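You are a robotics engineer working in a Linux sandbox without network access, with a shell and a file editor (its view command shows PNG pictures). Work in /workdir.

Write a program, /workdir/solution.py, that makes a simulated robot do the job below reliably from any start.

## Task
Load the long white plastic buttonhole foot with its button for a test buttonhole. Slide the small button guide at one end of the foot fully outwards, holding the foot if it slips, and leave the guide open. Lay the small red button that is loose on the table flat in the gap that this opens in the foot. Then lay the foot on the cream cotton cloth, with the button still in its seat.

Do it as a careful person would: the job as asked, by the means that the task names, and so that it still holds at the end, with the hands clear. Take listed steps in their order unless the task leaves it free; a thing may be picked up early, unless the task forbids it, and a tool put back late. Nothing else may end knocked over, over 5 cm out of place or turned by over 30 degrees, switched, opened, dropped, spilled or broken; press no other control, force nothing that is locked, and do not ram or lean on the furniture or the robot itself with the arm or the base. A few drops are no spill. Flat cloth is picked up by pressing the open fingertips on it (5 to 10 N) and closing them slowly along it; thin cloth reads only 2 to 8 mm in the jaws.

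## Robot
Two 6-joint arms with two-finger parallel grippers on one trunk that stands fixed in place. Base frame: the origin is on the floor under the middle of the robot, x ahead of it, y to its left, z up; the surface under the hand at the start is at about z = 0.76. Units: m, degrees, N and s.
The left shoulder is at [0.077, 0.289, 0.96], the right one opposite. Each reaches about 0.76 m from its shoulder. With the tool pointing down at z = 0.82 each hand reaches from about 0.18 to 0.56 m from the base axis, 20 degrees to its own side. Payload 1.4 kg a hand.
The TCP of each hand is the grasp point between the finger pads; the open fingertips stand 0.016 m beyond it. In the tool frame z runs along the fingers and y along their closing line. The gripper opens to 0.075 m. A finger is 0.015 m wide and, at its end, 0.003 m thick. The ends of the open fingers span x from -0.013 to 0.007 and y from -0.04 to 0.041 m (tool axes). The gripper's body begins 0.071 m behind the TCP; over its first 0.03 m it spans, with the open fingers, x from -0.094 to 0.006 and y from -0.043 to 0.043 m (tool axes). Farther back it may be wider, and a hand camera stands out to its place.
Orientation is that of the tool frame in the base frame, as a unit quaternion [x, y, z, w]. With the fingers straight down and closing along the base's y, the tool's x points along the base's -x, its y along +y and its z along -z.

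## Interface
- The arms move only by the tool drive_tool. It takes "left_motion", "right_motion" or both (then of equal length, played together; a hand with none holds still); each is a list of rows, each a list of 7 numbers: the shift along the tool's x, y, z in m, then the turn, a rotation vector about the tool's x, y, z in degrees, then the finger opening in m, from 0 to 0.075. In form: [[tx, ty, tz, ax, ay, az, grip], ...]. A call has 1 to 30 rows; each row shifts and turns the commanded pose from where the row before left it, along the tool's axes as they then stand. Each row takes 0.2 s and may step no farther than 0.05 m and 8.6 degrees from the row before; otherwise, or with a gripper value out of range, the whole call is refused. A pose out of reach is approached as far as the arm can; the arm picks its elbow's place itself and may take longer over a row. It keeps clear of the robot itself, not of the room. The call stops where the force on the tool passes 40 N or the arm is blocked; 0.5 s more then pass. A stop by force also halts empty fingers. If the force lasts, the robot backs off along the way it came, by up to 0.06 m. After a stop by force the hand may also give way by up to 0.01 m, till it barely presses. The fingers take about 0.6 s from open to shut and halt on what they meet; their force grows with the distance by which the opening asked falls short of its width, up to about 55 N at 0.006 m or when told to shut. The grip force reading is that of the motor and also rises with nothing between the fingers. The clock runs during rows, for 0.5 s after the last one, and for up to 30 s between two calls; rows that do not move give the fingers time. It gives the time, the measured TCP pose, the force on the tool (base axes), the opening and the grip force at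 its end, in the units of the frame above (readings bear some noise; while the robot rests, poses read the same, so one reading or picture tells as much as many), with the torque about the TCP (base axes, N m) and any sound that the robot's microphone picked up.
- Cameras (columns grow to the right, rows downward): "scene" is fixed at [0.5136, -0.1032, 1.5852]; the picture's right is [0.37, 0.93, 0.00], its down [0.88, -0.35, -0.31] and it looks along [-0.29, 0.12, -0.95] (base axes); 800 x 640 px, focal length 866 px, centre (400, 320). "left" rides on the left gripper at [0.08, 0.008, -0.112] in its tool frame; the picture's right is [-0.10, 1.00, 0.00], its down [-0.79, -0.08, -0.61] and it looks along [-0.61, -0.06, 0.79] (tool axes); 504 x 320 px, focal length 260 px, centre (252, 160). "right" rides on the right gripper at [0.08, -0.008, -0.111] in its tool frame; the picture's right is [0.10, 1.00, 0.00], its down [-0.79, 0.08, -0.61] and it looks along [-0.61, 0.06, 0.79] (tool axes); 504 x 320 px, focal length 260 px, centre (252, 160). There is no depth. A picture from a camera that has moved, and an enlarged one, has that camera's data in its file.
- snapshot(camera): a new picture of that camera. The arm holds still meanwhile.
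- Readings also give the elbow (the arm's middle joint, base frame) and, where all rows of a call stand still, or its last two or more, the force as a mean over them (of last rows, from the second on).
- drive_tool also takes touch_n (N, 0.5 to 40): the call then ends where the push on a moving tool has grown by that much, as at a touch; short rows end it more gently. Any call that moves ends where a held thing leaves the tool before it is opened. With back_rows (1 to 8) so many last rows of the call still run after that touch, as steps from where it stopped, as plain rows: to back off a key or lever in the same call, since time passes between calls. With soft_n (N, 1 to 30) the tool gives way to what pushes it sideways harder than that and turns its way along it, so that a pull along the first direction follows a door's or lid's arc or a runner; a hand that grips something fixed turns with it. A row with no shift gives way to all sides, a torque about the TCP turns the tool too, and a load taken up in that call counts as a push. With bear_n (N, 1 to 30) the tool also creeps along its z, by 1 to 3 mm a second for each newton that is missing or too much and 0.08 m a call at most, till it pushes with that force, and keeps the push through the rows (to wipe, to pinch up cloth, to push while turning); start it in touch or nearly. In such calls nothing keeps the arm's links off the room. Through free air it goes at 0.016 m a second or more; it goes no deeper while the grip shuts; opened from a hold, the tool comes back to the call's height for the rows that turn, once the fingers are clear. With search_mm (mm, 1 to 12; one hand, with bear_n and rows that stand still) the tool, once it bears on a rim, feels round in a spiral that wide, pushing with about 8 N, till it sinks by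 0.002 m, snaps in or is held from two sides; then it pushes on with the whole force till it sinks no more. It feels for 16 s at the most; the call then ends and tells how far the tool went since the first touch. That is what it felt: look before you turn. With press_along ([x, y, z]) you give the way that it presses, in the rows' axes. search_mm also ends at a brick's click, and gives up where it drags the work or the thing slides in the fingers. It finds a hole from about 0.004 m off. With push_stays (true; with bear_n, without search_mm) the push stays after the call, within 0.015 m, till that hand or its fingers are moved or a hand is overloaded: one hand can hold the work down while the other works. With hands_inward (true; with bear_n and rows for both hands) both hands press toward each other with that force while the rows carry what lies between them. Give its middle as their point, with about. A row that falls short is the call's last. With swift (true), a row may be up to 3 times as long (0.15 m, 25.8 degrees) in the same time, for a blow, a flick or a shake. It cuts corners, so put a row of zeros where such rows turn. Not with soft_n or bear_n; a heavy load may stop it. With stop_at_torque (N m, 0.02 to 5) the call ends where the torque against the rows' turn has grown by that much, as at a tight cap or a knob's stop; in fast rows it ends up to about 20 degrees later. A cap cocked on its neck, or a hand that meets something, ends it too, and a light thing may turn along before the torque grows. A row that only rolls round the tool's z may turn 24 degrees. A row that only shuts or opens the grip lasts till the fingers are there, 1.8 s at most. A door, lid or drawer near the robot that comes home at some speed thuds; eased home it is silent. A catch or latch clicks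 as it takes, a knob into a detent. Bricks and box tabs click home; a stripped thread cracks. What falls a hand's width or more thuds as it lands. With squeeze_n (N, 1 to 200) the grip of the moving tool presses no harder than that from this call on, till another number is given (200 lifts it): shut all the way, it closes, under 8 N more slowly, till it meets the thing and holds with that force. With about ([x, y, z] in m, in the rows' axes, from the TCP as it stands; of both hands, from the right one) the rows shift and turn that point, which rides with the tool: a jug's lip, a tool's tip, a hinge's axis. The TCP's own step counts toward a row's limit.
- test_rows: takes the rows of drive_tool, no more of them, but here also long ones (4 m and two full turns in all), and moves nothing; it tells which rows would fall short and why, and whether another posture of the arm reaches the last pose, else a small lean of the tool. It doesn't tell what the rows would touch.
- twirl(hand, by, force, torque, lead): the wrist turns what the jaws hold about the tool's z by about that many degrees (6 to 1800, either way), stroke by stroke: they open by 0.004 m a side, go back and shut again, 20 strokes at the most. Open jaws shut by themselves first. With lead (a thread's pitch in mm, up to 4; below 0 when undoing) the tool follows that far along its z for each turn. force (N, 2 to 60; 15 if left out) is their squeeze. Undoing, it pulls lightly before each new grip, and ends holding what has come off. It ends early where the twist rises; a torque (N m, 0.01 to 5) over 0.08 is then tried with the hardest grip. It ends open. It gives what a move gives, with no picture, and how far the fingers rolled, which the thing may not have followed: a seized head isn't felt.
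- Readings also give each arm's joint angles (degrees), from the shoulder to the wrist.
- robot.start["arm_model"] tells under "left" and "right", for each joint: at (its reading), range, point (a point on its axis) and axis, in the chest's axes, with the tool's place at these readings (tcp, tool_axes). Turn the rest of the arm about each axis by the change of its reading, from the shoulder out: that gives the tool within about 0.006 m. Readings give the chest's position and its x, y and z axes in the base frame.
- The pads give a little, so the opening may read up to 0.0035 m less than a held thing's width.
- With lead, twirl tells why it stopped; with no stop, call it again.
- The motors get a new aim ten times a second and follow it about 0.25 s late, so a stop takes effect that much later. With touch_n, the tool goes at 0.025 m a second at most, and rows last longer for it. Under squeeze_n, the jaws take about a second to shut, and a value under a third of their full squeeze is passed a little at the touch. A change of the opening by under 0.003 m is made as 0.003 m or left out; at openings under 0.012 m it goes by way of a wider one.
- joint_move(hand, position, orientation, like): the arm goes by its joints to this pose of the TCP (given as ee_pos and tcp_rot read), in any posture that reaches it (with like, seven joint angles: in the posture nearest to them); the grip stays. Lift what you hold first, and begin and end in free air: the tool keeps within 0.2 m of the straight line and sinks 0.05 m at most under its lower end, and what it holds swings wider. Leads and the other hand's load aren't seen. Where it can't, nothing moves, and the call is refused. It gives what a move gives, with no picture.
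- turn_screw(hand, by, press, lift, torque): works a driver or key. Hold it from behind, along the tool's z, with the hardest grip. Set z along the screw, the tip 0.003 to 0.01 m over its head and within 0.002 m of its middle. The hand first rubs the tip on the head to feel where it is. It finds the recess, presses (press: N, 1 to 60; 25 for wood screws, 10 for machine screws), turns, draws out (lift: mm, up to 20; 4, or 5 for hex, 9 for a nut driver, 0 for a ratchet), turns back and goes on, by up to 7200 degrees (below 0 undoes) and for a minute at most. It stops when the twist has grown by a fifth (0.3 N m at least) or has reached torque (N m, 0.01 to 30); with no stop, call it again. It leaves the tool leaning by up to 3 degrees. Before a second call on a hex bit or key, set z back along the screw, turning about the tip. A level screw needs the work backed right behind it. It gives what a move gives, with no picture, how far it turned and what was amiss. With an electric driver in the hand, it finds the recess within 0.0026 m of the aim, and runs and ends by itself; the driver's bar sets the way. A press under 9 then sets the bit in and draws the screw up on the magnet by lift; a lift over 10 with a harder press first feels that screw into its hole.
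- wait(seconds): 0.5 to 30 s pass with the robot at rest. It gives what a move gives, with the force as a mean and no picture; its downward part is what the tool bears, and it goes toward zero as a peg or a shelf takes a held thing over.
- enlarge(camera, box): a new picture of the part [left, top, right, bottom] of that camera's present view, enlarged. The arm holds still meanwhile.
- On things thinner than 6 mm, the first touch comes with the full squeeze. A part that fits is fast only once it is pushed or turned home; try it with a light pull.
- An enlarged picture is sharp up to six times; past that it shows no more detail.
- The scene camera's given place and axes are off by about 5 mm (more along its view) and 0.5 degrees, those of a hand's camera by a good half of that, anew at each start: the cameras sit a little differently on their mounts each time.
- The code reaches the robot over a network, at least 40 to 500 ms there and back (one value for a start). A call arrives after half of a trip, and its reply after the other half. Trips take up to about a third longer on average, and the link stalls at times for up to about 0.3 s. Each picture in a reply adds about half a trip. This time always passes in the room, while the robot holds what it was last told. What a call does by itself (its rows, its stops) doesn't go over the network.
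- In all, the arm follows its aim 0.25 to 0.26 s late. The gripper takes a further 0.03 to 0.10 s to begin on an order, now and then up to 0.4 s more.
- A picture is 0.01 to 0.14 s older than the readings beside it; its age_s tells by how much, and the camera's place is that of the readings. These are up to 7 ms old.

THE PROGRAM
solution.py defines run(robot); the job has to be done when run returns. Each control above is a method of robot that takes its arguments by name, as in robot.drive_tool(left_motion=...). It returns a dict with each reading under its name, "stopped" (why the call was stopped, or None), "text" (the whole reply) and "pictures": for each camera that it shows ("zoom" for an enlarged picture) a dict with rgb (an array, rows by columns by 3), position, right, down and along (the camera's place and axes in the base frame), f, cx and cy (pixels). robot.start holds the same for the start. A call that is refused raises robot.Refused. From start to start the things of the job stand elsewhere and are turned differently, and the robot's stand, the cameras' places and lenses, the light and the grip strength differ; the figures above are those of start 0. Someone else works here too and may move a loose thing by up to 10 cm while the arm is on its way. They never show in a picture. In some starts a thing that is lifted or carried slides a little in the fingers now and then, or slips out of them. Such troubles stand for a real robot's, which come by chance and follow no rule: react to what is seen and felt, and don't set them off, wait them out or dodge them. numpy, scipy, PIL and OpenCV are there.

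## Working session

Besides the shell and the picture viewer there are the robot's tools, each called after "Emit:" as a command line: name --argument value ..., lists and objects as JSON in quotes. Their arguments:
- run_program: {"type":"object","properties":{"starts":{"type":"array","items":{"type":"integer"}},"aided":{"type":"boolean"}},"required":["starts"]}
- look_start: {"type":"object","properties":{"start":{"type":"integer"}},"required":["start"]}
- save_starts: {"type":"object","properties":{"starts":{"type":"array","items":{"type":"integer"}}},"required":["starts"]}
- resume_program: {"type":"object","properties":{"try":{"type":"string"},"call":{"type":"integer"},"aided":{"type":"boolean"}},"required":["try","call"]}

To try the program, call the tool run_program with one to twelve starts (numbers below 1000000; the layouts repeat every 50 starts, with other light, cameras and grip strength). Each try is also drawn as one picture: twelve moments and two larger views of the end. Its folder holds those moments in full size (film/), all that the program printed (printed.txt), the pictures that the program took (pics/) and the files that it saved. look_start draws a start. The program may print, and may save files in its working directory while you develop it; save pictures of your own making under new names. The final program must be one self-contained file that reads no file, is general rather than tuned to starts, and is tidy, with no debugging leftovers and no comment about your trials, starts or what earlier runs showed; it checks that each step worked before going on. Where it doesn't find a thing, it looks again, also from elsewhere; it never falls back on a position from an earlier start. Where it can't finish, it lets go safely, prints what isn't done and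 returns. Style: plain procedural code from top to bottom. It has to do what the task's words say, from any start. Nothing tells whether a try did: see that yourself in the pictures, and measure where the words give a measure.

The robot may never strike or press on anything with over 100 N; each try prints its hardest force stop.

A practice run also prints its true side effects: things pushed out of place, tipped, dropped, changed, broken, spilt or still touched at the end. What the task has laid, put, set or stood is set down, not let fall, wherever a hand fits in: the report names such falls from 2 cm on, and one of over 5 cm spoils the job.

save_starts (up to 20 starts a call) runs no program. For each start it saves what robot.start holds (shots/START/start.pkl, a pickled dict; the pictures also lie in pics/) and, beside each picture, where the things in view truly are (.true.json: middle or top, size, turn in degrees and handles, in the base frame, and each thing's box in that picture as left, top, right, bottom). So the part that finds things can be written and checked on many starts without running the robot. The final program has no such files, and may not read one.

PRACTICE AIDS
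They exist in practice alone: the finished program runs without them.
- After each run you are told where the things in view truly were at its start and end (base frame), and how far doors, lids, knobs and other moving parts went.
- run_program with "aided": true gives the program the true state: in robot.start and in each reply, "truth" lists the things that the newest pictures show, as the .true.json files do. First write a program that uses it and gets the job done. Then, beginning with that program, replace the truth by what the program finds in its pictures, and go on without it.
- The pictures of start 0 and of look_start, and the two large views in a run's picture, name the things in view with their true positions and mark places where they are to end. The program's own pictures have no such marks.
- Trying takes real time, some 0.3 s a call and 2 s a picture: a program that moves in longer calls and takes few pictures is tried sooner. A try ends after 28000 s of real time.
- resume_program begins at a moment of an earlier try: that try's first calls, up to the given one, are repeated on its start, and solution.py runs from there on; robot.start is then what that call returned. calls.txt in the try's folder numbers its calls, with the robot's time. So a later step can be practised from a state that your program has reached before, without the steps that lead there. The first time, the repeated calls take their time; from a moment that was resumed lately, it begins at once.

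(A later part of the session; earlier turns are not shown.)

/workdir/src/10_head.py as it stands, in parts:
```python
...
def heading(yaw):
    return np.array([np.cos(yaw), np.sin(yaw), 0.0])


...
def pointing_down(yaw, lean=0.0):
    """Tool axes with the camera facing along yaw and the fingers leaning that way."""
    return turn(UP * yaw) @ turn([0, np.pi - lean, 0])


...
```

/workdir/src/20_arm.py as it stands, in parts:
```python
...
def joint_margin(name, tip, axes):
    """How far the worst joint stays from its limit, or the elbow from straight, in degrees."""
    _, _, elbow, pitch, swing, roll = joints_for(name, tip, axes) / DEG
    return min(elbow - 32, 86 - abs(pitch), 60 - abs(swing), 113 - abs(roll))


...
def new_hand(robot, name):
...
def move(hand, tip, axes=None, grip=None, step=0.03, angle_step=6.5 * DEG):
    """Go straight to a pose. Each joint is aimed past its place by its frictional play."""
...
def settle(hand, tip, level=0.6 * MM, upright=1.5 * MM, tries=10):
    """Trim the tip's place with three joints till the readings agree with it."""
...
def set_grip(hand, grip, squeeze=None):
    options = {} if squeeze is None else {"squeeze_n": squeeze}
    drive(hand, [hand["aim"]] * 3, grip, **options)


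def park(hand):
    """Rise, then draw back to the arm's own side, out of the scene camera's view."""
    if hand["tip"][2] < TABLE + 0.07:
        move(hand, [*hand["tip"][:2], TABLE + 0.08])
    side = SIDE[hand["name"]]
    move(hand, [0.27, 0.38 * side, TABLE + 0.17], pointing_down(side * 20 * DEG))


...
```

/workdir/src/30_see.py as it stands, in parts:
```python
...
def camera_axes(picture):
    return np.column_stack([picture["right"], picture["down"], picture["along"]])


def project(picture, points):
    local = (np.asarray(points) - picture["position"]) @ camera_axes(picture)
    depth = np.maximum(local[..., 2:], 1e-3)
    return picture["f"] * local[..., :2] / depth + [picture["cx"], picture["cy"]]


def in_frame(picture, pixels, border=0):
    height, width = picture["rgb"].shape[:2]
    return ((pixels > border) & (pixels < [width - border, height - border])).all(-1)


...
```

```bash
cd /workdir; cat > src/40_close.py <<'E'
# ---------------------------------------------------------------- the hand cameras

def enlarge(robot, camera, whole, points, border):
    """An enlarged picture round some points, as placed by a whole picture of that camera."""
    size = np.array(whole["rgb"].shape[1::-1])
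    pixels = project(whole, points).clip(0, size)
    low, high = pixels.min(0) - border, pixels.max(0) + border
    span = np.round(size * np.clip(((high - low) / size).max(), 1 / 6, 1))
    corner = np.clip(np.round((low + high - span) / 2), 0, size - span)
    box = [int(value) for value in (*corner, *(corner + span))]
    return dict(robot.enlarge(camera=camera, box=box)["pictures"]["zoom"])


def placed(picture, tip, axes, mount):
    """The picture with the camera's place that follows from a tool pose and a mount."""
    right, down, along = (axes @ mount[1]).T
    return dict(picture, position=tip + axes @ mount[0], right=right, down=down, along=along)


def rays(picture, pixels):
    flat = (np.asarray(pixels, float) - [picture["cx"], picture["cy"]]) / picture["f"]
    return np.concatenate([flat, np.ones_like(flat[..., :1])], -1) @ camera_axes(picture).T


def fingertip_corners(picture, gap):
    """Where each finger's outer edge meets its end, in a picture placed in the tool's frame."""
    grey = cv2.GaussianBlur(cv2.resize(np.float32(picture["rgb"][..., 1]), None, fx=3, fy=3,
                                       interpolation=cv2.INTER_CUBIC), (0, 0), 1.5)
    dark = np.uint8(grey < (np.percentile(grey, 3) + np.percentile(grey, 65)) / 2)
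    outlines = cv2.findContours(dark, cv2.RETR_LIST, cv2.CHAIN_APPROX_NONE)[0]
    pixels = (np.vstack(outlines)[:, 0] + 0.5) / 3
    ray = rays(picture, pixels[in_frame(picture, pixels, 2)])
    edge = picture["position"] + ray * (FINGER_CORNER[0] - picture["position"][0]) / ray[:, :1]
    corners = []
    for side in (-1, 1):
        out, along = side * edge[:, 1] - gap / 2 - FINGER_CORNER[1], edge[:, 2]
        near = (np.abs(out) < min(0.012, gap / 2 + 0.002)) & (np.abs(along) < 0.022)
        if near.sum() < 100:
            return None
        end = along[near].max()
        apex = out[near & (along > end - 0.5 * MM)].mean()
        flank = ((out > apex) & (out < apex + 7 * MM)
                 & (along < end - 4 * MM) & (along > end - 16 * MM))
        if flank.sum() < 50 or end > 0.018:
            return None
        line = np.polyfit(along[flank] - end, out[flank], 1)
        if np.std(np.polyval(line, along[flank] - end) - out[flank]) > 0.1 * MM:
            return None
        corners.append([FINGER_CORNER[0], side * (gap / 2 + FINGER_CORNER[1] + line[1]), end])
    return project(picture, corners)


FINGER_CORNER = np.array([6.0, 2.9, -0.7]) * MM

E
cat > dev/hook.py <<'E'

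import pickle
np.set_printoptions(precision=2, suppress=True, linewidth=200)
LOG = []
def thing(r, name):
    return [t for t in r['truth'] if t['name']==name]
def hs(hand):
    return {k:(v.copy() if hasattr(v,'copy') else v) for k,v in hand.items() if k!='robot'}
def dump():
    pickle.dump(LOG, open('log.pkl','wb'))
E
cat > dev/e5.py <<'E'
def run(robot):
    global TRIM_JOINTS
    hands = [new_hand(robot, n) for n in SIDE]
    for h in hands: park(h)
    r = robot.snapshot(camera='scene'); LOG.append(('scene', r))
    cl = np.array(thing(r, 'cotton sample piece')[0]['centre']); cl[2]=TABLE
    rng = np.random.default_rng(1)
    for h in hands:
        n = h['name']
        yaw = np.arctan2(cl[1]-0.3*SIDE[n], cl[0]-0.06)
        p = cl - 0.04*heading(yaw) + 0.035*UP; R = pointing_down(yaw, 25*DEG)
        print(n, joint_margin(n, p, R))
        move(h, p+0.05*UP, R, 0.06); move(h, p, R)
        for g in (0.06, 0.04, 0.014):
            set_grip(h, g)
            pic = placed(robot.start['pictures'][n], np.zeros(3), np.eye(3), h['given_mount'])
            z = enlarge(robot, n, pic, [[0.006,-0.036,0],[0.006,0.036,0]], 8)
            LOG.append(('cal', hs(h), z))
        set_grip(h, 0.075)
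        move(h, p+0.05*UP, R)
        r = robot.snapshot(camera=n)
        k = 0
        for yawo, lean, up, off in [(0,0,0.02,0.025),(0,0,0.08,0.0),(0,0,0.02,0.0),(90,0,0.03,0.025),(45,0,0.03,0.025),(-45,0,0.03,0.025),(-90,0,0.03,0.025),(0,20,0.03,0.025),(0,0,0.02,0.025)]:
            if thing(r, 'white buttonhole foot'):
                f = thing(r, 'white buttonhole foot')[0]
            else: f = thing(robot.start, 'white buttonhole foot')[0]
            c = np.array(f['centre']); c[2] = TABLE; ax = heading((f['yaw']+90)*DEG)
            yaw = np.arctan2(c[1]-0.3*SIDE[n], c[0]-0.06) + yawo*DEG
            p = c + 0.01*ax + (off+0.03*abs(ax@heading(yaw)))*heading(yaw) + up*UP; R = pointing_down(yaw, lean*DEG)
            if joint_margin(n, p, R) < 0: print('skip', yawo); continue
            move(h, p+0.01*UP, R); move(h, p, R); e0 = (h['tip']-p)*1000
            k += 1
            TRIM_JOINTS = [[0,1,3],[0,1,2],[4,1,3]][k%3]
            es = []
            for i in range(10):
                if settle(h, p, tries=1): break
                es.append((h['tip']-p)*1000)
            print(TRIM_JOINTS, e0, len(es), np.hypot(*np.array(es)[:,:2].T) if es else '', np.array(es)[:,2] if es else '')
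            r = robot.snapshot(camera=n)
            LOG.append(('view', hs(h), r['pictures'][n], r['truth']))
        park(h)
    dump()
E
cat src/[1234]*.py dev/hook.py dev/e5.py > solution.py
```

```text
(no output)
```

Emit:
run_program --starts '[20,4,28]' --aided true

```text
start 20: the program ran to its end; ended at 234 s after 168 calls; force stops 0; side effects: none; picture: runs/007_start20/film.png
truly, at the start (base frame, m): button guide plate middle [0.296, -0.075, 0.763], slid to 0.012 (shut 0.012, open 0.028); small button middle [0.276, 0.059, 0.761], turned -31.0 degrees; button seat top [0.291, -0.084, 0.763], turned 156.0 degrees; white buttonhole foot middle [0.32, -0.025, 0.764], turned 156.0 degrees; cotton sample piece middle [0.47, -0.018, 0.76], its own corners [[0.391, 0.047, 0.761], [0.397, -0.081, 0.76], [0.544, -0.08, 0.761], [0.538, 0.047, 0.76]], 100% lying open; small button middle [0.41, -0.122, 0.761], turned -27.0 degrees; buttonhole foot carriage middle [0.329, -0.001, 0.762], slid to -0.0 (shut 0.0, open 0.034); zigzag presser foot middle [0.464, -0.215, 0.763], turned -90.0 degrees; reverse key middle [0.537, -0.325, 0.972], slid to -0.0 (shut 0.0, open 0.003); start and stop key middle [0.537, -0.325, 0.946], slid to -0.0 (shut 0.0, open 0.003); spare bobbin middle [0.475, -0.275, 0.766], turned -52.0 degrees; large button middle [0.515, -0.115, 0.761], turned -77.0 degrees; cloth offcut middle [0.439, 0.168, 0.761], its own corners [[0.398, 0.193, 0.76], [0.43, 0.13, 0.76], [0.479, 0.142, 0.76], [0.447, 0.205, 0.76]], 100% lying open; lint brush middle [0.399, 0.258, 0.763], turned -78.0 degrees; bobbin cover latch middle [0.569, -0.321, 0.847], slid to -0.0 (shut 0.0, open 0.003); tailors chalk middle [0.519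, 0.122, 0.763], turned -64.0 degrees
truly, at the end (base frame, m): button guide plate middle [0.296, -0.075, 0.763], slid to 0.012 (shut 0.012, open 0.028); small button middle [0.276, 0.059, 0.761], turned -31.0 degrees; button seat top [0.291, -0.084, 0.763], turned 156.0 degrees; white buttonhole foot middle [0.32, -0.025, 0.764], turned 156.0 degrees; cotton sample piece middle [0.47, -0.018, 0.76], its own corners [[0.391, 0.047, 0.761], [0.397, -0.081, 0.76], [0.544, -0.08, 0.761], [0.538, 0.047, 0.76]], 100% lying open; lint brush middle [0.399, 0.258, 0.763], turned -78.0 degrees; spare bobbin middle [0.475, -0.275, 0.766], turned -52.0 degrees; thimble middle [0.48, 0.265, 0.771], turned -90.0 degrees; zigzag presser foot middle [0.464, -0.215, 0.763], turned -90.0 degrees; bobbin cover middle [0.573, -0.351, 0.847], turned -90.0 degrees; bobbin cover latch middle [0.569, -0.321, 0.847], slid to -0.0 (shut 0.0, open 0.003); cloth offcut middle [0.439, 0.168, 0.761], its own corners [[0.398, 0.193, 0.76], [0.43, 0.13, 0.76], [0.479, 0.142, 0.76], [0.447, 0.205, 0.76]], 100% lying open; sewing machine middle [0.592, -0.42, 0.937], turned -90.0 degrees; accessory tray middle [0.571, -0.296, 0.812], slid to 0.0 (shut 0.0, open 0.1); small button middle [0.41, -0.122, 0.761], turned -27.0 degrees; tailors chalk middle [0.519, 0.122, 0.763], turned -64.0 degrees
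truly, parts that move: button guide plate slides from 12 (shut) to 28 (open) mm: 12 at the start, 12 to 12 on the way, 12 at the end; buttonhole foot carriage slides from 0 (shut) to 34 (open) mm: -0 at the start, -0 to -0 on the way, -0 at the end; reverse key slides from 0 (shut) to 3 (open) mm: -0 at the start, -0 to -0 on the way, -0 at the end; start and stop key slides from 0 (shut) to 3 (open) mm: -0 at the start, -0 to -0 on the way, -0 at the end; bobbin cover latch slides from 0 (shut) to 3 (open) mm: -0 at the start, -0 to -0 on the way, -0 at the end; accessory tray slides from 0 (shut) to 100 (open) mm: 0 at the start, 0 to 0 on the way, 0 at the end
left 60.0
[0, 1, 2] [ 0.57 -1.    0.7 ] 7 [2.71 0.71 0.92 1.15 0.65 0.66 0.35] [-3.  -0.8 -0.6 -1.1 -1.1 -0.6  0.8]
[4, 1, 3] [ 0.37 -0.18  1.1 ] 0  
[0, 1, 3] [0.4  0.44 0.7 ] 0  
[0, 1, 2] [-1.2   0.49 -1.2 ] 1 [0.22] [0.7]
[4, 1, 3] [-0.49  0.44 -1.4 ] 5 [1.77 2.17 2.11 0.93 0.5 ] [-0.9 -0.7 -1.9 -1.9 -0.8]
[0, 1, 3] [ 0.1  -0.68  0.4 ] 10 [1.56 1.38 1.08 2.3  0.62 0.78 0.64 0.6  0.97 0.99] [-0.1 -0.3 -0.6  0.7 -1.9  0.5 -0.1 -2.9 -0.6 -0.3]
[0, 1, 2] [ 0.94 -1.92  1.5 ] 10 [0.77 0.83 0.62 2.03 3.08 1.89 1.09 1.21 2.13 0.73] [-0.1  0.2  0.5 -1.   2.2  0.8  1.5 -1.7  0.2  0.6]
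[4, 1, 3] [ 2.49 -0.9   4.54] 7 [0.94 1.02 0.79 0.82 2.76 2.   0.33] [-0.02  0.08 -0.43  1.29  1.31  0.9   0.69]
[0, 1, 3] [ 2.6  -4.24  6.9 ] 3 [3.41 2.47 0.46] [-2.2  2.   1. ]
right 60.0
[0, 1, 2] [1.54 0.64 1.9 ] 1 [0.42] [-0.5]
[4, 1, 3] [1.03 0.37 1.3 ] 5 [3.51 1.23 0.7  0.88 0.27] [-1.4 -1.7 -1.9 -1.2 -0.7]
[0, 1, 3] [ 0.61 -0.1   0.6 ] 1 [0.45] [-1.2]
[0, 1, 2] [1.06 2.15 2.1 ] 4 [1.03 0.63 1.17 0.31] [-1.6 -0.6 -0.6 -0.5]
[4, 1, 3] [ 0.98 -1.1  -1.3 ] 4 [0.65 0.75 0.86 0.51] [-0.7 -0.8 -0.9 -0.8]
[0, 1, 3] [2.88 1.2  2.6 ] 5 [0.97 1.38 0.96 0.85 0.57] [-0.7 -0.8 -0.8 -0.6 -0.5]
[0, 1, 2] [2.3  1.24 2.1 ] 5 [1.56 1.04 0.91 2.19 0.33] [-2.5 -1.4 -0.7  1.7 -0.8]
[4, 1, 3] [3.25 0.82 2.81] 7 [4.25 1.5  0.81 1.3  0.97 0.87 0.2 ] [-3.84 -2.87 -0.42  1.3  -0.04 -0.23 -0.02]
[0, 1, 3] [1.84 1.72 0.7 ] 10 [1.04 0.78 1.46 0.78 0.77 1.05 0.7  0.67 3.12 0.84] [-1.2 -0.4 -0.8  0.3  0.  -0.6 -0.7 -0.5 -0.1 -0.4]

start 4: the program ran to its end; ended at 234 s after 164 calls; force stops 0; side effects: none; picture: runs/007_start4/film.png
truly, at the start (base frame, m): button guide plate middle [0.349, 0.054, 0.763], slid to 0.012 (shut 0.012, open 0.028); small button middle [0.302, 0.039, 0.761], turned 158.0 degrees; button seat top [0.349, 0.065, 0.763], turned 4.0 degrees; white buttonhole foot middle [0.352, -0.001, 0.764], turned 4.0 degrees; cotton sample piece middle [0.47, -0.018, 0.76], its own corners [[0.391, 0.047, 0.761], [0.397, -0.081, 0.76], [0.544, -0.08, 0.761], [0.538, 0.047, 0.76]], 100% lying open; buttonhole foot carriage middle [0.356, -0.026, 0.762], slid to -0.0 (shut 0.0, open 0.034); small button middle [0.41, -0.122, 0.761], turned -27.0 degrees; lint brush middle [0.399, 0.258, 0.763], turned -78.0 degrees; zigzag presser foot middle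 [0.464, -0.215, 0.763], turned -90.0 degrees; large button middle [0.515, -0.115, 0.761], turned -77.0 degrees; cloth offcut middle [0.439, 0.168, 0.761], its own corners [[0.398, 0.193, 0.76], [0.43, 0.13, 0.76], [0.479, 0.142, 0.76], [0.447, 0.205, 0.76]], 100% lying open; thimble middle [0.48, 0.265, 0.771], turned -90.0 degrees; spare bobbin middle [0.475, -0.275, 0.766], turned -52.0 degrees; tailors chalk middle [0.519, 0.122, 0.763], turned -64.0 degrees; large button middle [0.594, 0.201, 0.765], turned -55.0 degrees; small button middle [0.591, 0.165, 0.765], turned -11.0 degrees
truly, at the end (base frame, m): button guide plate middle [0.349, 0.054, 0.763], slid to 0.012 (shut 0.012, open 0.028); small button middle [0.302, 0.039, 0.761], turned 158.0 degrees; button seat top [0.349, 0.065, 0.763], turned 4.0 degrees; white buttonhole foot middle [0.352, -0.001, 0.764], turned 4.0 degrees; cotton sample piece middle [0.47, -0.018, 0.76], its own corners [[0.391, 0.047, 0.761], [0.397, -0.081, 0.76], [0.544, -0.08, 0.761], [0.538, 0.047, 0.76]], 100% lying open; lint brush middle [0.399, 0.258, 0.763], turned -78.0 degrees; spare bobbin middle [0.475, -0.275, 0.766], turned -52.0 degrees; thimble middle [0.48, 0.265, 0.771], turned -90.0 degrees; creased cotton piece middle [0.478, 0.531, 0.773], its own corners [[0.373, 0.663, 0.774], [0.367, 0.42, 0.783], [0.567, 0.406, 0.774], [0.577, 0.649, 0.773]], 100% lying open; zigzag presser foot middle [0.464, -0.215, 0.763], turned -90.0 degrees; pressing board middle [0.475, 0.535, 0.766], turned -90.0 degrees; bobbin cover middle [0.573, -0.351, 0.847], turned -90.0 degrees; cloth offcut middle [0.439, 0.168, 0.761], its own corners [[0.398, 0.193, 0.76], [0.43, 0.13, 0.76], [0.479, 0.142, 0.76], [0.447, 0.205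, 0.76]], 100% lying open; sewing machine middle [0.592, -0.42, 0.937], turned -90.0 degrees; accessory tray middle [0.571, -0.296, 0.812], slid to 0.0 (shut 0.0, open 0.1); small button middle [0.41, -0.122, 0.761], turned -27.0 degrees
truly, parts that move: button guide plate slides from 12 (shut) to 28 (open) mm: 12 at the start, 12 to 12 on the way, 12 at the end; buttonhole foot carriage slides from 0 (shut) to 34 (open) mm: -0 at the start, -0 to -0 on the way, -0 at the end; bobbin cover latch slides from 0 (shut) to 3 (open) mm: -0 at the start, -0 to -0 on the way, -0 at the end; needle bar slides from 0 (shut) to 30 (open) mm: 0 at the start, 0 to 0 on the way, 0 at the end; accessory tray slides from 0 (shut) to 100 (open) mm: 0 at the start, 0 to 0 on the way, 0 at the end
left 60.0
[0, 1, 2] [-0.06 -0.51  0.7 ] 0  
[4, 1, 3] [ 0.76 -1.32  2.5 ] 10 [4.74 0.72 1.39 1.01 1.52 1.33 1.61 1.26 1.59 1.06] [-2.7 -1.5 -0.1  0.2 -2.   2.8  0.6 -0.4 -0.3  1. ]
[0, 1, 3] [ 1.74 -1.76  1.5 ] 4 [5.35 1.56 1.27 0.41] [-2.7 -1.8  0.   0.8]
[0, 1, 2] [ 1.49 -0.77  2.8 ] 7 [0.81 1.93 0.96 1.56 1.39 2.1  0.07] [-1.7 -0.6 -1.5 -1.3 -0.8  1.3 -0.1]
[4, 1, 3] [ 0.39 -1.19  0.4 ] 3 [3.42 0.61 0.49] [-0.8 -1.5 -1.5]
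[0, 1, 3] [-0.2  -0.51 -0.3 ] 0  
[0, 1, 2] [ 0.25 -0.77  1.4 ] 2 [1.13 0.28] [-1.7 -0.6]
[4, 1, 3] [1.69 0.27 2.31] 5 [1.1  0.77 0.86 2.07 0.05] [-1.43 -0.62 -0.62  0.33  0.3 ]
[0, 1, 3] [-0.85 -0.08 -1.  ] 2 [2.25 0.52] [0.7 1. ]
right 60.0
[0, 1, 2] [ 0.36  0.36 -0.8 ] 0  
[4, 1, 3] [ 0.5  -0.87  0.5 ] 4 [0.86 0.9  1.24 0.56] [-2.6 -2.7 -2.2  0.9]
[0, 1, 3] [1.05 1.09 0.8 ] 8 [3.08 0.53 0.77 0.62 1.3  1.15 1.27 0.46] [-2.4 -1.7 -1.7 -1.1  0.9 -0.6 -0.2  0.1]
[0, 1, 2] [1.8  2.34 2.5 ] 10 [0.95 1.58 0.82 2.23 1.33 1.6  1.07 1.93 3.19 0.27] [-2.7 -2.3 -1.2  0.8  1.  -1.   0.8  1.1  1.  -0.9]
[4, 1, 3] [0.09 1.87 1.  ] 3 [1.65 0.94 0.42] [-2.2 -1.5 -0.4]
[0, 1, 3] [-0.11  0.9   0.8 ] 10 [1.26 1.22 1.3  1.79 1.59 2.2  2.02 0.61 2.17 1.57] [ 0.4  0.1 -2.4 -1.8 -1.6  0.8 -0.7 -0.7 -0.8  0.2]
[0, 1, 2] [2.19 1.44 2.  ] 5 [0.61 2.04 0.86 0.62 0.57] [-1.3 -0.5 -0.8 -0.5  1.2]
[4, 1, 3] [2.76 0.65 3.02] 5 [1.44 0.81 0.85 0.82 0.53] [-0.86 -0.56 -0.56 -1.24 -1.14]
[0, 1, 3] [1.81 0.41 0.7 ] 3 [3.42 1.33 0.42] [-1.9  0.3 -0.9]

start 28: the program ran to its end; ended at 209 s after 188 calls; force stops 0; side effects: none; picture: runs/007_start28/film.png
truly, at the start (base frame, m): button guide plate middle [0.28, 0.087, 0.763], slid to 0.012 (shut 0.012, open 0.028); small button middle [0.374, 0.088, 0.761], turned 105.0 degrees; button seat top [0.274, 0.095, 0.763], turned 40.0 degrees; white buttonhole foot middle [0.315, 0.044, 0.764], turned 40.0 degrees; cotton sample piece middle [0.47, 0.032, 0.76], its own corners [[0.391, 0.097, 0.761], [0.397, -0.031, 0.76], [0.544, -0.03, 0.761], [0.538, 0.098, 0.76]], 100% lying open; small button middle [0.41, -0.072, 0.761], turned -27.0 degrees; buttonhole foot carriage middle [0.332, 0.026, 0.762], slid to -0.0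 (shut 0.0, open 0.034); zigzag presser foot middle [0.465, -0.165, 0.763], turned -90.0 degrees; large button middle [0.515, -0.065, 0.761], turned -77.0 degrees; spare bobbin middle [0.475, -0.225, 0.766], turned -52.0 degrees; lint brush middle [0.399, 0.308, 0.763], turned -78.0 degrees; cloth offcut middle [0.439, 0.218, 0.761], its own corners [[0.398, 0.243, 0.76], [0.43, 0.18, 0.76], [0.479, 0.192, 0.76], [0.447, 0.255, 0.76]], 100% lying open; thimble middle [0.48, 0.315, 0.771], turned -90.0 degrees; accessory tray middle [0.571, -0.246, 0.812], slid to 0.0 (shut 0.0, open 0.1); tailors chalk middle [0.519, 0.172, 0.763], turned -64.0 degrees; needle bar middle [0.6, -0.301, 0.918], slid to 0.0 (shut 0.0, open 0.03)
truly, at the end (base frame, m): button guide plate middle [0.28, 0.087, 0.763], slid to 0.012 (shut 0.012, open 0.028); small button middle [0.374, 0.088, 0.761], turned 105.0 degrees; button seat top [0.274, 0.095, 0.763], turned 40.0 degrees; white buttonhole foot middle [0.315, 0.044, 0.764], turned 40.0 degrees; cotton sample piece middle [0.47, 0.032, 0.76], its own corners [[0.391, 0.097, 0.761], [0.397, -0.031, 0.76], [0.544, -0.03, 0.761], [0.538, 0.098, 0.76]], 100% lying open; lint brush middle [0.399, 0.308, 0.763], turned -78.0 degrees; thimble middle [0.48, 0.315, 0.771], turned -90.0 degrees; start and stop key middle [0.537, -0.275, 0.946], slid to -0.0 (shut 0.0, open 0.003); cloth offcut middle [0.439, 0.218, 0.761], its own corners [[0.398, 0.243, 0.76], [0.43, 0.18, 0.76], [0.479, 0.192, 0.76], [0.447, 0.255, 0.76]], 100% lying open; spare bobbin middle [0.475, -0.225, 0.766], turned -52.0 degrees; sewing machine middle [0.592, -0.37, 0.937], turned -90.0 degrees; zigzag presser foot middle [0.465, -0.165, 0.763], turned -90.0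 degrees; creased cotton piece middle [0.478, 0.581, 0.773], its own corners [[0.373, 0.713, 0.774], [0.367, 0.47, 0.783], [0.567, 0.456, 0.774], [0.577, 0.699, 0.773]], 100% lying open; pressing board middle [0.475, 0.585, 0.766], turned -90.0 degrees; accessory tray middle [0.571, -0.246, 0.812], slid to 0.0 (shut 0.0, open 0.1); tailors chalk middle [0.519, 0.172, 0.763], turned -64.0 degrees
truly, parts that move: button guide plate slides from 12 (shut) to 28 (open) mm: 12 at the start, 12 to 12 on the way, 12 at the end; buttonhole foot carriage slides from 0 (shut) to 34 (open) mm: -0 at the start, -0 to -0 on the way, -0 at the end; accessory tray slides from 0 (shut) to 100 (open) mm: 0 at the start, 0 to 0 on the way, 0 at the end; needle bar slides from 0 (shut) to 30 (open) mm: 0 at the start, 0 to 0 on the way, 0 at the end; presser foot holder slides from 0 (shut) to 7 (open) mm: 0.1 at the start, 0.1 to 0.1 on the way, 0.1 at the end; speed slider slides from -15 (shut) to 15 (open) mm: -0 at the start, -0 to -0 on the way, -0 at the end; start and stop key slides from 0 (shut) to 3 (open) mm: -0 at the start, -0 to -0 on the way, -0 at the end
left 60.0
[0, 1, 2] [1.62 0.05 1.  ] 1 [0.32] [-0.6]
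[4, 1, 3] [ 1.36 -1.2   2.6 ] 7 [2.69 0.79 1.29 0.68 1.26 1.72 0.5 ] [-1.5 -1.3 -0.8 -0.1  0.8  0.3 -1.1]
[0, 1, 3] [-0.74 -0.1   1.2 ] 2 [0.63 0.45] [-2.2 -0.9]
[0, 1, 2] [ 1.19 -0.74  1.1 ] 10 [0.91 1.13 1.13 1.12 1.23 1.67 1.14 1.56 1.04 0.99] [-1.3 -0.5 -0.2 -0.2 -0.5 -0.2 -0.6  0.7 -0.4 -0.5]
[4, 1, 3] [ 1.   -0.81  1.  ] 8 [0.83 2.04 1.92 0.62 0.61 0.29 0.85 0.46] [-1.4 -1.6 -1.2 -0.9 -0.7  1.9  0.9  0. ]
[0, 1, 3] [ 1.07 -0.11  1.4 ] 6 [0.81 1.21 1.29 1.65 0.93 0.58] [ 1.   0.3 -2.2 -1.4 -1.4 -0.6]
[0, 1, 2] [ 0.96 -0.81  2.4 ] 3 [2.71 1.9  0.43] [-2.5 -1.8 -1.1]
[4, 1, 3] [ 1.56 -1.97  2.52] 3 [2.21 0.88 0.33] [-3.19 -2.16 -1.24]
[0, 1, 3] [ 0.12 -0.48  0.5 ] 0  
right 57.24471996229518
[0, 1, 2] [0.47 0.39 1.  ] 7 [1.35 1.24 1.03 2.84 1.47 1.76 0.49] [-1.4 -0.4  2.1  1.2 -2.  -1.4  0.8]
[4, 1, 3] [-0.84  0.66 -1.1 ] 1 [0.46] [-0.6]
[0, 1, 3] [0.99 0.38 0.  ] 1 [0.28] [-0.7]
[0, 1, 2] [1.21 1.76 3.4 ] 10 [2.12 2.12 2.12 2.12 2.12 2.12 2.15 2.15 2.15 2.15] [3.3 3.3 3.3 3.3 3.3 3.3 3.4 3.4 3.4 3.4]
[4, 1, 3] [ 5.64 11.04 20.72] 6 [5.69 1.38 7.62 5.22 1.64 0.47] [ 1.41 -2.3  23.01 13.11  0.1  -0.8 ]
[0, 1, 3] [ 4.89 15.38 31.16] 10 [5.25 8.42 6.95 5.02 6.85 6.49 5.32 6.94 5.81 1.18] [-0.19 24.52 14.51 -2.18 23.32 15.01 -1.48 21.21 16.81 -1.69]
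[0, 1, 2] [ 8.87 16.2  28.26] 10 [ 1.36  8.38 11.74  5.6   1.62  8.85  5.09  2.06  9.91 11.21] [ 1.61  4.31 26.64 13.31 -0.8  23.43 11.71 -0.7   5.51 25.74]
[4, 1, 3] [ 8.51 20.04 31.48] 10 [ 2.61  2.28 11.42  5.38  2.78  0.66 13.03  3.91  1.35  1.78] [ 1.42 -1.58 30.31 10.19 -0.23 -0.31 31.29 13.79 -0.16 -2.09]
[0, 1, 3] [-0.47  9.64 18.11] 10 [7.96 2.58 6.27 5.85 3.86 6.81 8.45 8.34 7.71 5.17] [ 3.11 -2.59 20.51 14.21 -2.39 18.31 17.01 -1.08 21.02 12.71]
```

```bash
cd /workdir; ls; ls runs dev src; wc -l src/* dev/*.py; cat src/10_head.py src/20_arm.py
```

```text
dev
mont.py
pics
runs
shots
solution.py
src
start0
tl.py
dev:
base.py
e1.py
e2.py
e3.py
e4.py
e5.py
fit.py
hook.py
kin.py
t.py
u.py

runs:
003_start0
004_start1
005_start20
006_start0
006_start20
007_start20
007_start28
007_start4

src:
10_head.py
20_arm.py
30_see.py
40_close.py
   77 src/10_head.py
  157 src/20_arm.py
  126 src/30_see.py
   54 src/40_close.py
   96 dev/base.py
   30 dev/e1.py
   25 dev/e2.py
   18 dev/e3.py
   15 dev/e4.py
   42 dev/e5.py
  115 dev/fit.py
   10 dev/hook.py
   25 dev/kin.py
   17 dev/t.py
   20 dev/u.py
  827 total
"""Load a buttonhole foot with its button and lay it on the cloth.

The shut fingertips go into the gap between the foot's fixed jaw and its button guide and
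open there: one finger holds the foot, the other slides the guide out. Then the button is
pinched by its rim and set into the gap, and the foot is carried level to the cloth.
Lengths are in metres, angles in radians, unless a name or a comment says otherwise.
"""
import itertools

import cv2
import numpy as np
from scipy.ndimage import gaussian_filter1d, map_coordinates
from scipy.optimize import least_squares
from scipy.spatial.transform import Rotation

MM, DEG = 0.001, np.pi / 180
TABLE = 0.76
UP = np.array([0.0, 0.0, 1.0])
SIDE = {"left": 1, "right": -1}

# The foot in its own frame: origin under the frame's middle, x toward the guide, z up.
# Each box is (x from, to, y from, to, z from, to) in mm.
FRAME_BOXES = [
    (-53.5, 53.5, 7.55, 10.3, 0, 4.6),         # rails
    (-53.5, 53.5, -10.3, -7.55, 0, 4.6),
    (-53.5, -39.8, -10.3, 10.3, 0.5, 4.5),     # toe
    (-36.6, -17.6, -7.55, 7.55, 0.6, 1.4),     # carriage
    (19.5, 53.5, -7.55, 7.55, 0, 1.5),         # floor
    (51.0, 54.8, -8.0, 8.0, 3, 8.0),           # fixed jaw
    (4.5, 9.0, 10.3, 13.75, 0.75, 9.0),        # fixed tab
]
GUIDE_BOXES = [
    (31.0, 67.0, -7.15, 7.15, 1.8, 3.0),       # tongue
    (64.9, 71.3, -8.65, 8.65, 0, 9.3),         # block
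    (26.5, 31.5, 6.0, 13.85, 5.3, 8.8),        # sliding tab
]
JAW_X, SHUT_GAP, TRAVEL = 53.5 * MM, 12 * MM, 16 * MM
SEAT = np.array([66.5, 0, 3]) * MM
BUTTON_RADIUS, BUTTON_HEIGHT = 7.5 * MM, 3 * MM
CLOTH_SIZE = np.array([0.147, 0.128])

# The arm. Its pose is taken at the middle of the fingers' flat ends, the "tip".
TIP = np.array([0, 0, 0.016])
WRIST = np.array([-0.044, 0, -0.1823])         # the wrist's centre from the tip, tool axes
UPPER_ARM, FOREARM, WRIST_LINK, ELBOW_OFFSET = 0.264, 0.2522, 0.074, 13.76 * DEG
JOINT_PLAY = np.array([0.2, 0.6, 0.2, 0.2, 0.35, 0.35]) * DEG


class Setback(Exception):
    """A step did not work; the scene has to be looked at again."""


def turn(vector):
    return Rotation.from_rotvec(vector).as_matrix()


def turn_of(matrix):
    return Rotation.from_matrix(matrix).as_rotvec()


def heading(yaw):
    return np.array([np.cos(yaw), np.sin(yaw), 0.0])


def wrap(angle):
    return (angle + np.pi) % (2 * np.pi) - np.pi


def pointing_down(yaw, lean=0.0):
    """Tool axes with the camera facing along yaw and the fingers leaning that way."""
    return turn(UP * yaw) @ turn([0, np.pi - lean, 0])


def yaw_of(axes):
    return np.arctan2(-axes[0, 1], axes[1, 1])


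# ---------------------------------------------------------------- moving an arm

def joints_for(name, tip, axes):
    """Base, shoulder, elbow, wrist pitch, wrist swing and roll angles for a pose."""
    wrist = tip + axes @ WRIST - [0.06, 0.3 * SIDE[name], 0.96]
    base = np.arctan2(wrist[1], wrist[0])
    out, along = heading(base), axes[:, 2]
    pitch = np.arctan2(-along[2], along @ out)
    far = wrist @ out - 0.02 - WRIST_LINK * np.cos(pitch)
    high = wrist[2] + WRIST_LINK * np.sin(pitch)
    bend = np.arccos(np.clip((far ** 2 + high ** 2 - UPPER_ARM ** 2 - FOREARM ** 2)
                             / (2 * UPPER_ARM * FOREARM), -1, 1))
    shoulder = np.arctan2(far, high) - np.arctan2(FOREARM * np.sin(bend),
                                                  UPPER_ARM + FOREARM * np.cos(bend))
    elbow = bend + ELBOW_OFFSET
    unrolled = -np.sin(pitch) * out - np.cos(pitch) * UP
    return np.array([base, shoulder, elbow, pitch + np.pi / 2 - shoulder - elbow,
                     np.arcsin(along @ np.cross(UP, out)),
                     np.arctan2(np.cross(unrolled, axes[:, 0]) @ along, unrolled @ axes[:, 0])])


def pose_for(name, joints):
    base, shoulder, elbow, wrist_pitch, swing, roll = joints
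    out = heading(base)
    forearm, pitch = shoulder + elbow - ELBOW_OFFSET, shoulder + elbow + wrist_pitch - np.pi / 2
    link = np.cos(pitch) * out - np.sin(pitch) * UP
    wrist = ([0.06, 0.3 * SIDE[name], 0.96] + 0.02 * out + WRIST_LINK * link
             + UPPER_ARM * (np.sin(shoulder) * out + np.cos(shoulder) * UP)
             + FOREARM * (np.sin(forearm) * out + np.cos(forearm) * UP))
    along = np.cos(swing) * link + np.sin(swing) * np.cross(UP, out)
    across = turn(along * roll) @ (-np.sin(pitch) * out - np.cos(pitch) * UP)
    axes = np.column_stack([across, np.cross(along, across), along])
    return wrist - axes @ WRIST, axes


def joint_margin(name, tip, axes):
    """How far the worst joint stays from its limit, or the elbow from straight, in degrees."""
    _, _, elbow, pitch, swing, roll = joints_for(name, tip, axes) / DEG
    return min(elbow - 32, 86 - abs(pitch), 60 - abs(swing), 113 - abs(roll))


def take_reading(hand, reply):
    name = hand["name"]
    axes = Rotation.from_quat(reply[name + "_tcp_rot"]).as_matrix()
    hand["tip"], hand["read_axes"] = reply[name + "_ee_pos"] + axes @ TIP, axes
    hand["gap"] = reply[name + "_finger_gap"]


def new_hand(robot, name):
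    hand = {"robot": robot, "name": name, "grip": 0.075, "skew": np.zeros(3), "mount": None}
    take_reading(hand, robot.start)
    hand["aim"] = joints_for(name, hand["tip"], hand["read_axes"])
    picture, axes = robot.start["pictures"][name], hand["read_axes"]
    hand["given_mount"] = (axes.T @ (picture["position"] - hand["tip"]),
                           axes.T @ camera_axes(picture))
    return hand


def skew_turn(hand, tip, axes, skew=None):
    """The turn from the tool axes as read to the true ones; it is fixed in the arm's plane."""
    base = joints_for(hand["name"], tip, axes)[0]
    return turn(turn(UP * base) @ (hand["skew"] if skew is None else skew))


def true_axes(hand):
    return skew_turn(hand, hand["tip"], hand["read_axes"]) @ hand["read_axes"]


def joints_to_reach(hand, tip, axes):
    return joints_for(hand["name"], tip, skew_turn(hand, tip, axes).T @ axes)


def drive(hand, aims, grip=None, **options):
    """Play a list of joint aims as rows of tool steps."""
    name = hand["name"]
    hand["grip"] = hand["grip"] if grip is None else float(grip)
    for first in range(0, len(aims), 30):
        rows = []
        for aim in aims[first:first + 30]:
            (tip0, axes0), (tip1, axes1) = pose_for(name, hand["aim"]), pose_for(name, aim)
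            shift = axes0.T @ (tip1 - axes1 @ TIP - tip0) + TIP
            rows.append([*shift.tolist(), *(turn_of(axes0.T @ axes1) / DEG).tolist(), hand["grip"]])
            hand["aim"] = aim
        reply = hand["robot"].drive_tool(**{name + "_motion": rows}, **options)
        take_reading(hand, reply)
        reached = joints_for(name, hand["tip"], hand["read_axes"])
        if reply["stopped"] or np.abs(reached - hand["aim"]).max() > 8 * DEG:
            hand["aim"] = reached
            raise Setback(f"the {name} arm stopped short: {reply['stopped']}")


def straight_path(hand, tip, axes, step, angle_step):
    """Joint angles along a straight line, turning about the vertical the way the wrist allows."""
    tip0, axes0 = hand["tip"], true_axes(hand)
    start, end = joints_to_reach(hand, tip0, axes0), joints_to_reach(hand, tip, axes)
    by_joints = (end[0] - end[5]) - (start[0] - start[5])
    swing = by_joints + wrap(yaw_of(axes) - yaw_of(axes0) - by_joints)
    tilt = turn_of(axes0.T @ turn(-UP * swing) @ axes)
    count = int(max(2, np.linalg.norm(tip - tip0) / step + 1,
                    (abs(swing) + np.linalg.norm(tilt)) / angle_step + 1))
    return [joints_to_reach(hand, tip0 + (tip - tip0) * t,
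                            turn(UP * swing * t) @ axes0 @ turn(tilt * t))
            for t in np.linspace(0, 1, count + 1)]


def move(hand, tip, axes=None, grip=None, step=0.03, angle_step=6.5 * DEG):
    """Go straight to a pose. Each joint is aimed past its place by its frictional play."""
    axes = true_axes(hand) if axes is None else axes
    path = straight_path(hand, np.asarray(tip, float), axes, step, angle_step)
    lead, aims = hand["aim"] - path[0], []
    for before, after in zip(path, path[1:]):
        way = np.sign(after - before)
        share = np.clip(np.abs(after - before) / (0.1 * DEG), 0, 1)
        lead = lead + np.clip(share * (way * JOINT_PLAY - lead), -0.7 * DEG, 0.7 * DEG)
        aims.append(after + lead)
    drive(hand, aims, grip)


def tip_jacobian(hand, joints):
    tip = pose_for(hand["name"], joints)[0]
    return np.column_stack([(pose_for(hand["name"], joints + 1e-4 * unit)[0] - tip) / 1e-4
                            for unit in np.eye(6)])


def settle(hand, tip, level=0.6 * MM, upright=1.5 * MM, tries=10):
    """Trim the tip's place with three joints till the readings agree with it."""
    for _ in range(tries):
        miss = tip - hand["tip"]
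        if np.hypot(*miss[:2]) < level and abs(miss[2]) < upright:
            return True
        joints = joints_for(hand["name"], hand["tip"], hand["read_axes"])
        jacobian, used = tip_jacobian(hand, joints), TRIM_JOINTS
        aim = hand["aim"].copy()
        for j, need in zip(used, np.linalg.solve(jacobian[:, used], miss)):
            if abs(need) * np.linalg.norm(jacobian[:, j]) > 0.3 * MM:
                way = np.sign(need)
                lead = max(way * (aim[j] - joints[j]), 0.8 * JOINT_PLAY[j])
                aim[j] = joints[j] + need + way * lead
        drive(hand, [(hand["aim"] + aim) / 2, aim])
    return False


def set_grip(hand, grip, squeeze=None):
    options = {} if squeeze is None else {"squeeze_n": squeeze}
    drive(hand, [hand["aim"]] * 3, grip, **options)


def park(hand):
    """Rise, then draw back to the arm's own side, out of the scene camera's view."""
    if hand["tip"][2] < TABLE + 0.07:
        move(hand, [*hand["tip"][:2], TABLE + 0.08])
    side = SIDE[hand["name"]]
    move(hand, [0.27, 0.38 * side, TABLE + 0.17], pointing_down(side * 20 * DEG))


TRIM_JOINTS = [0, 1, 3]
```

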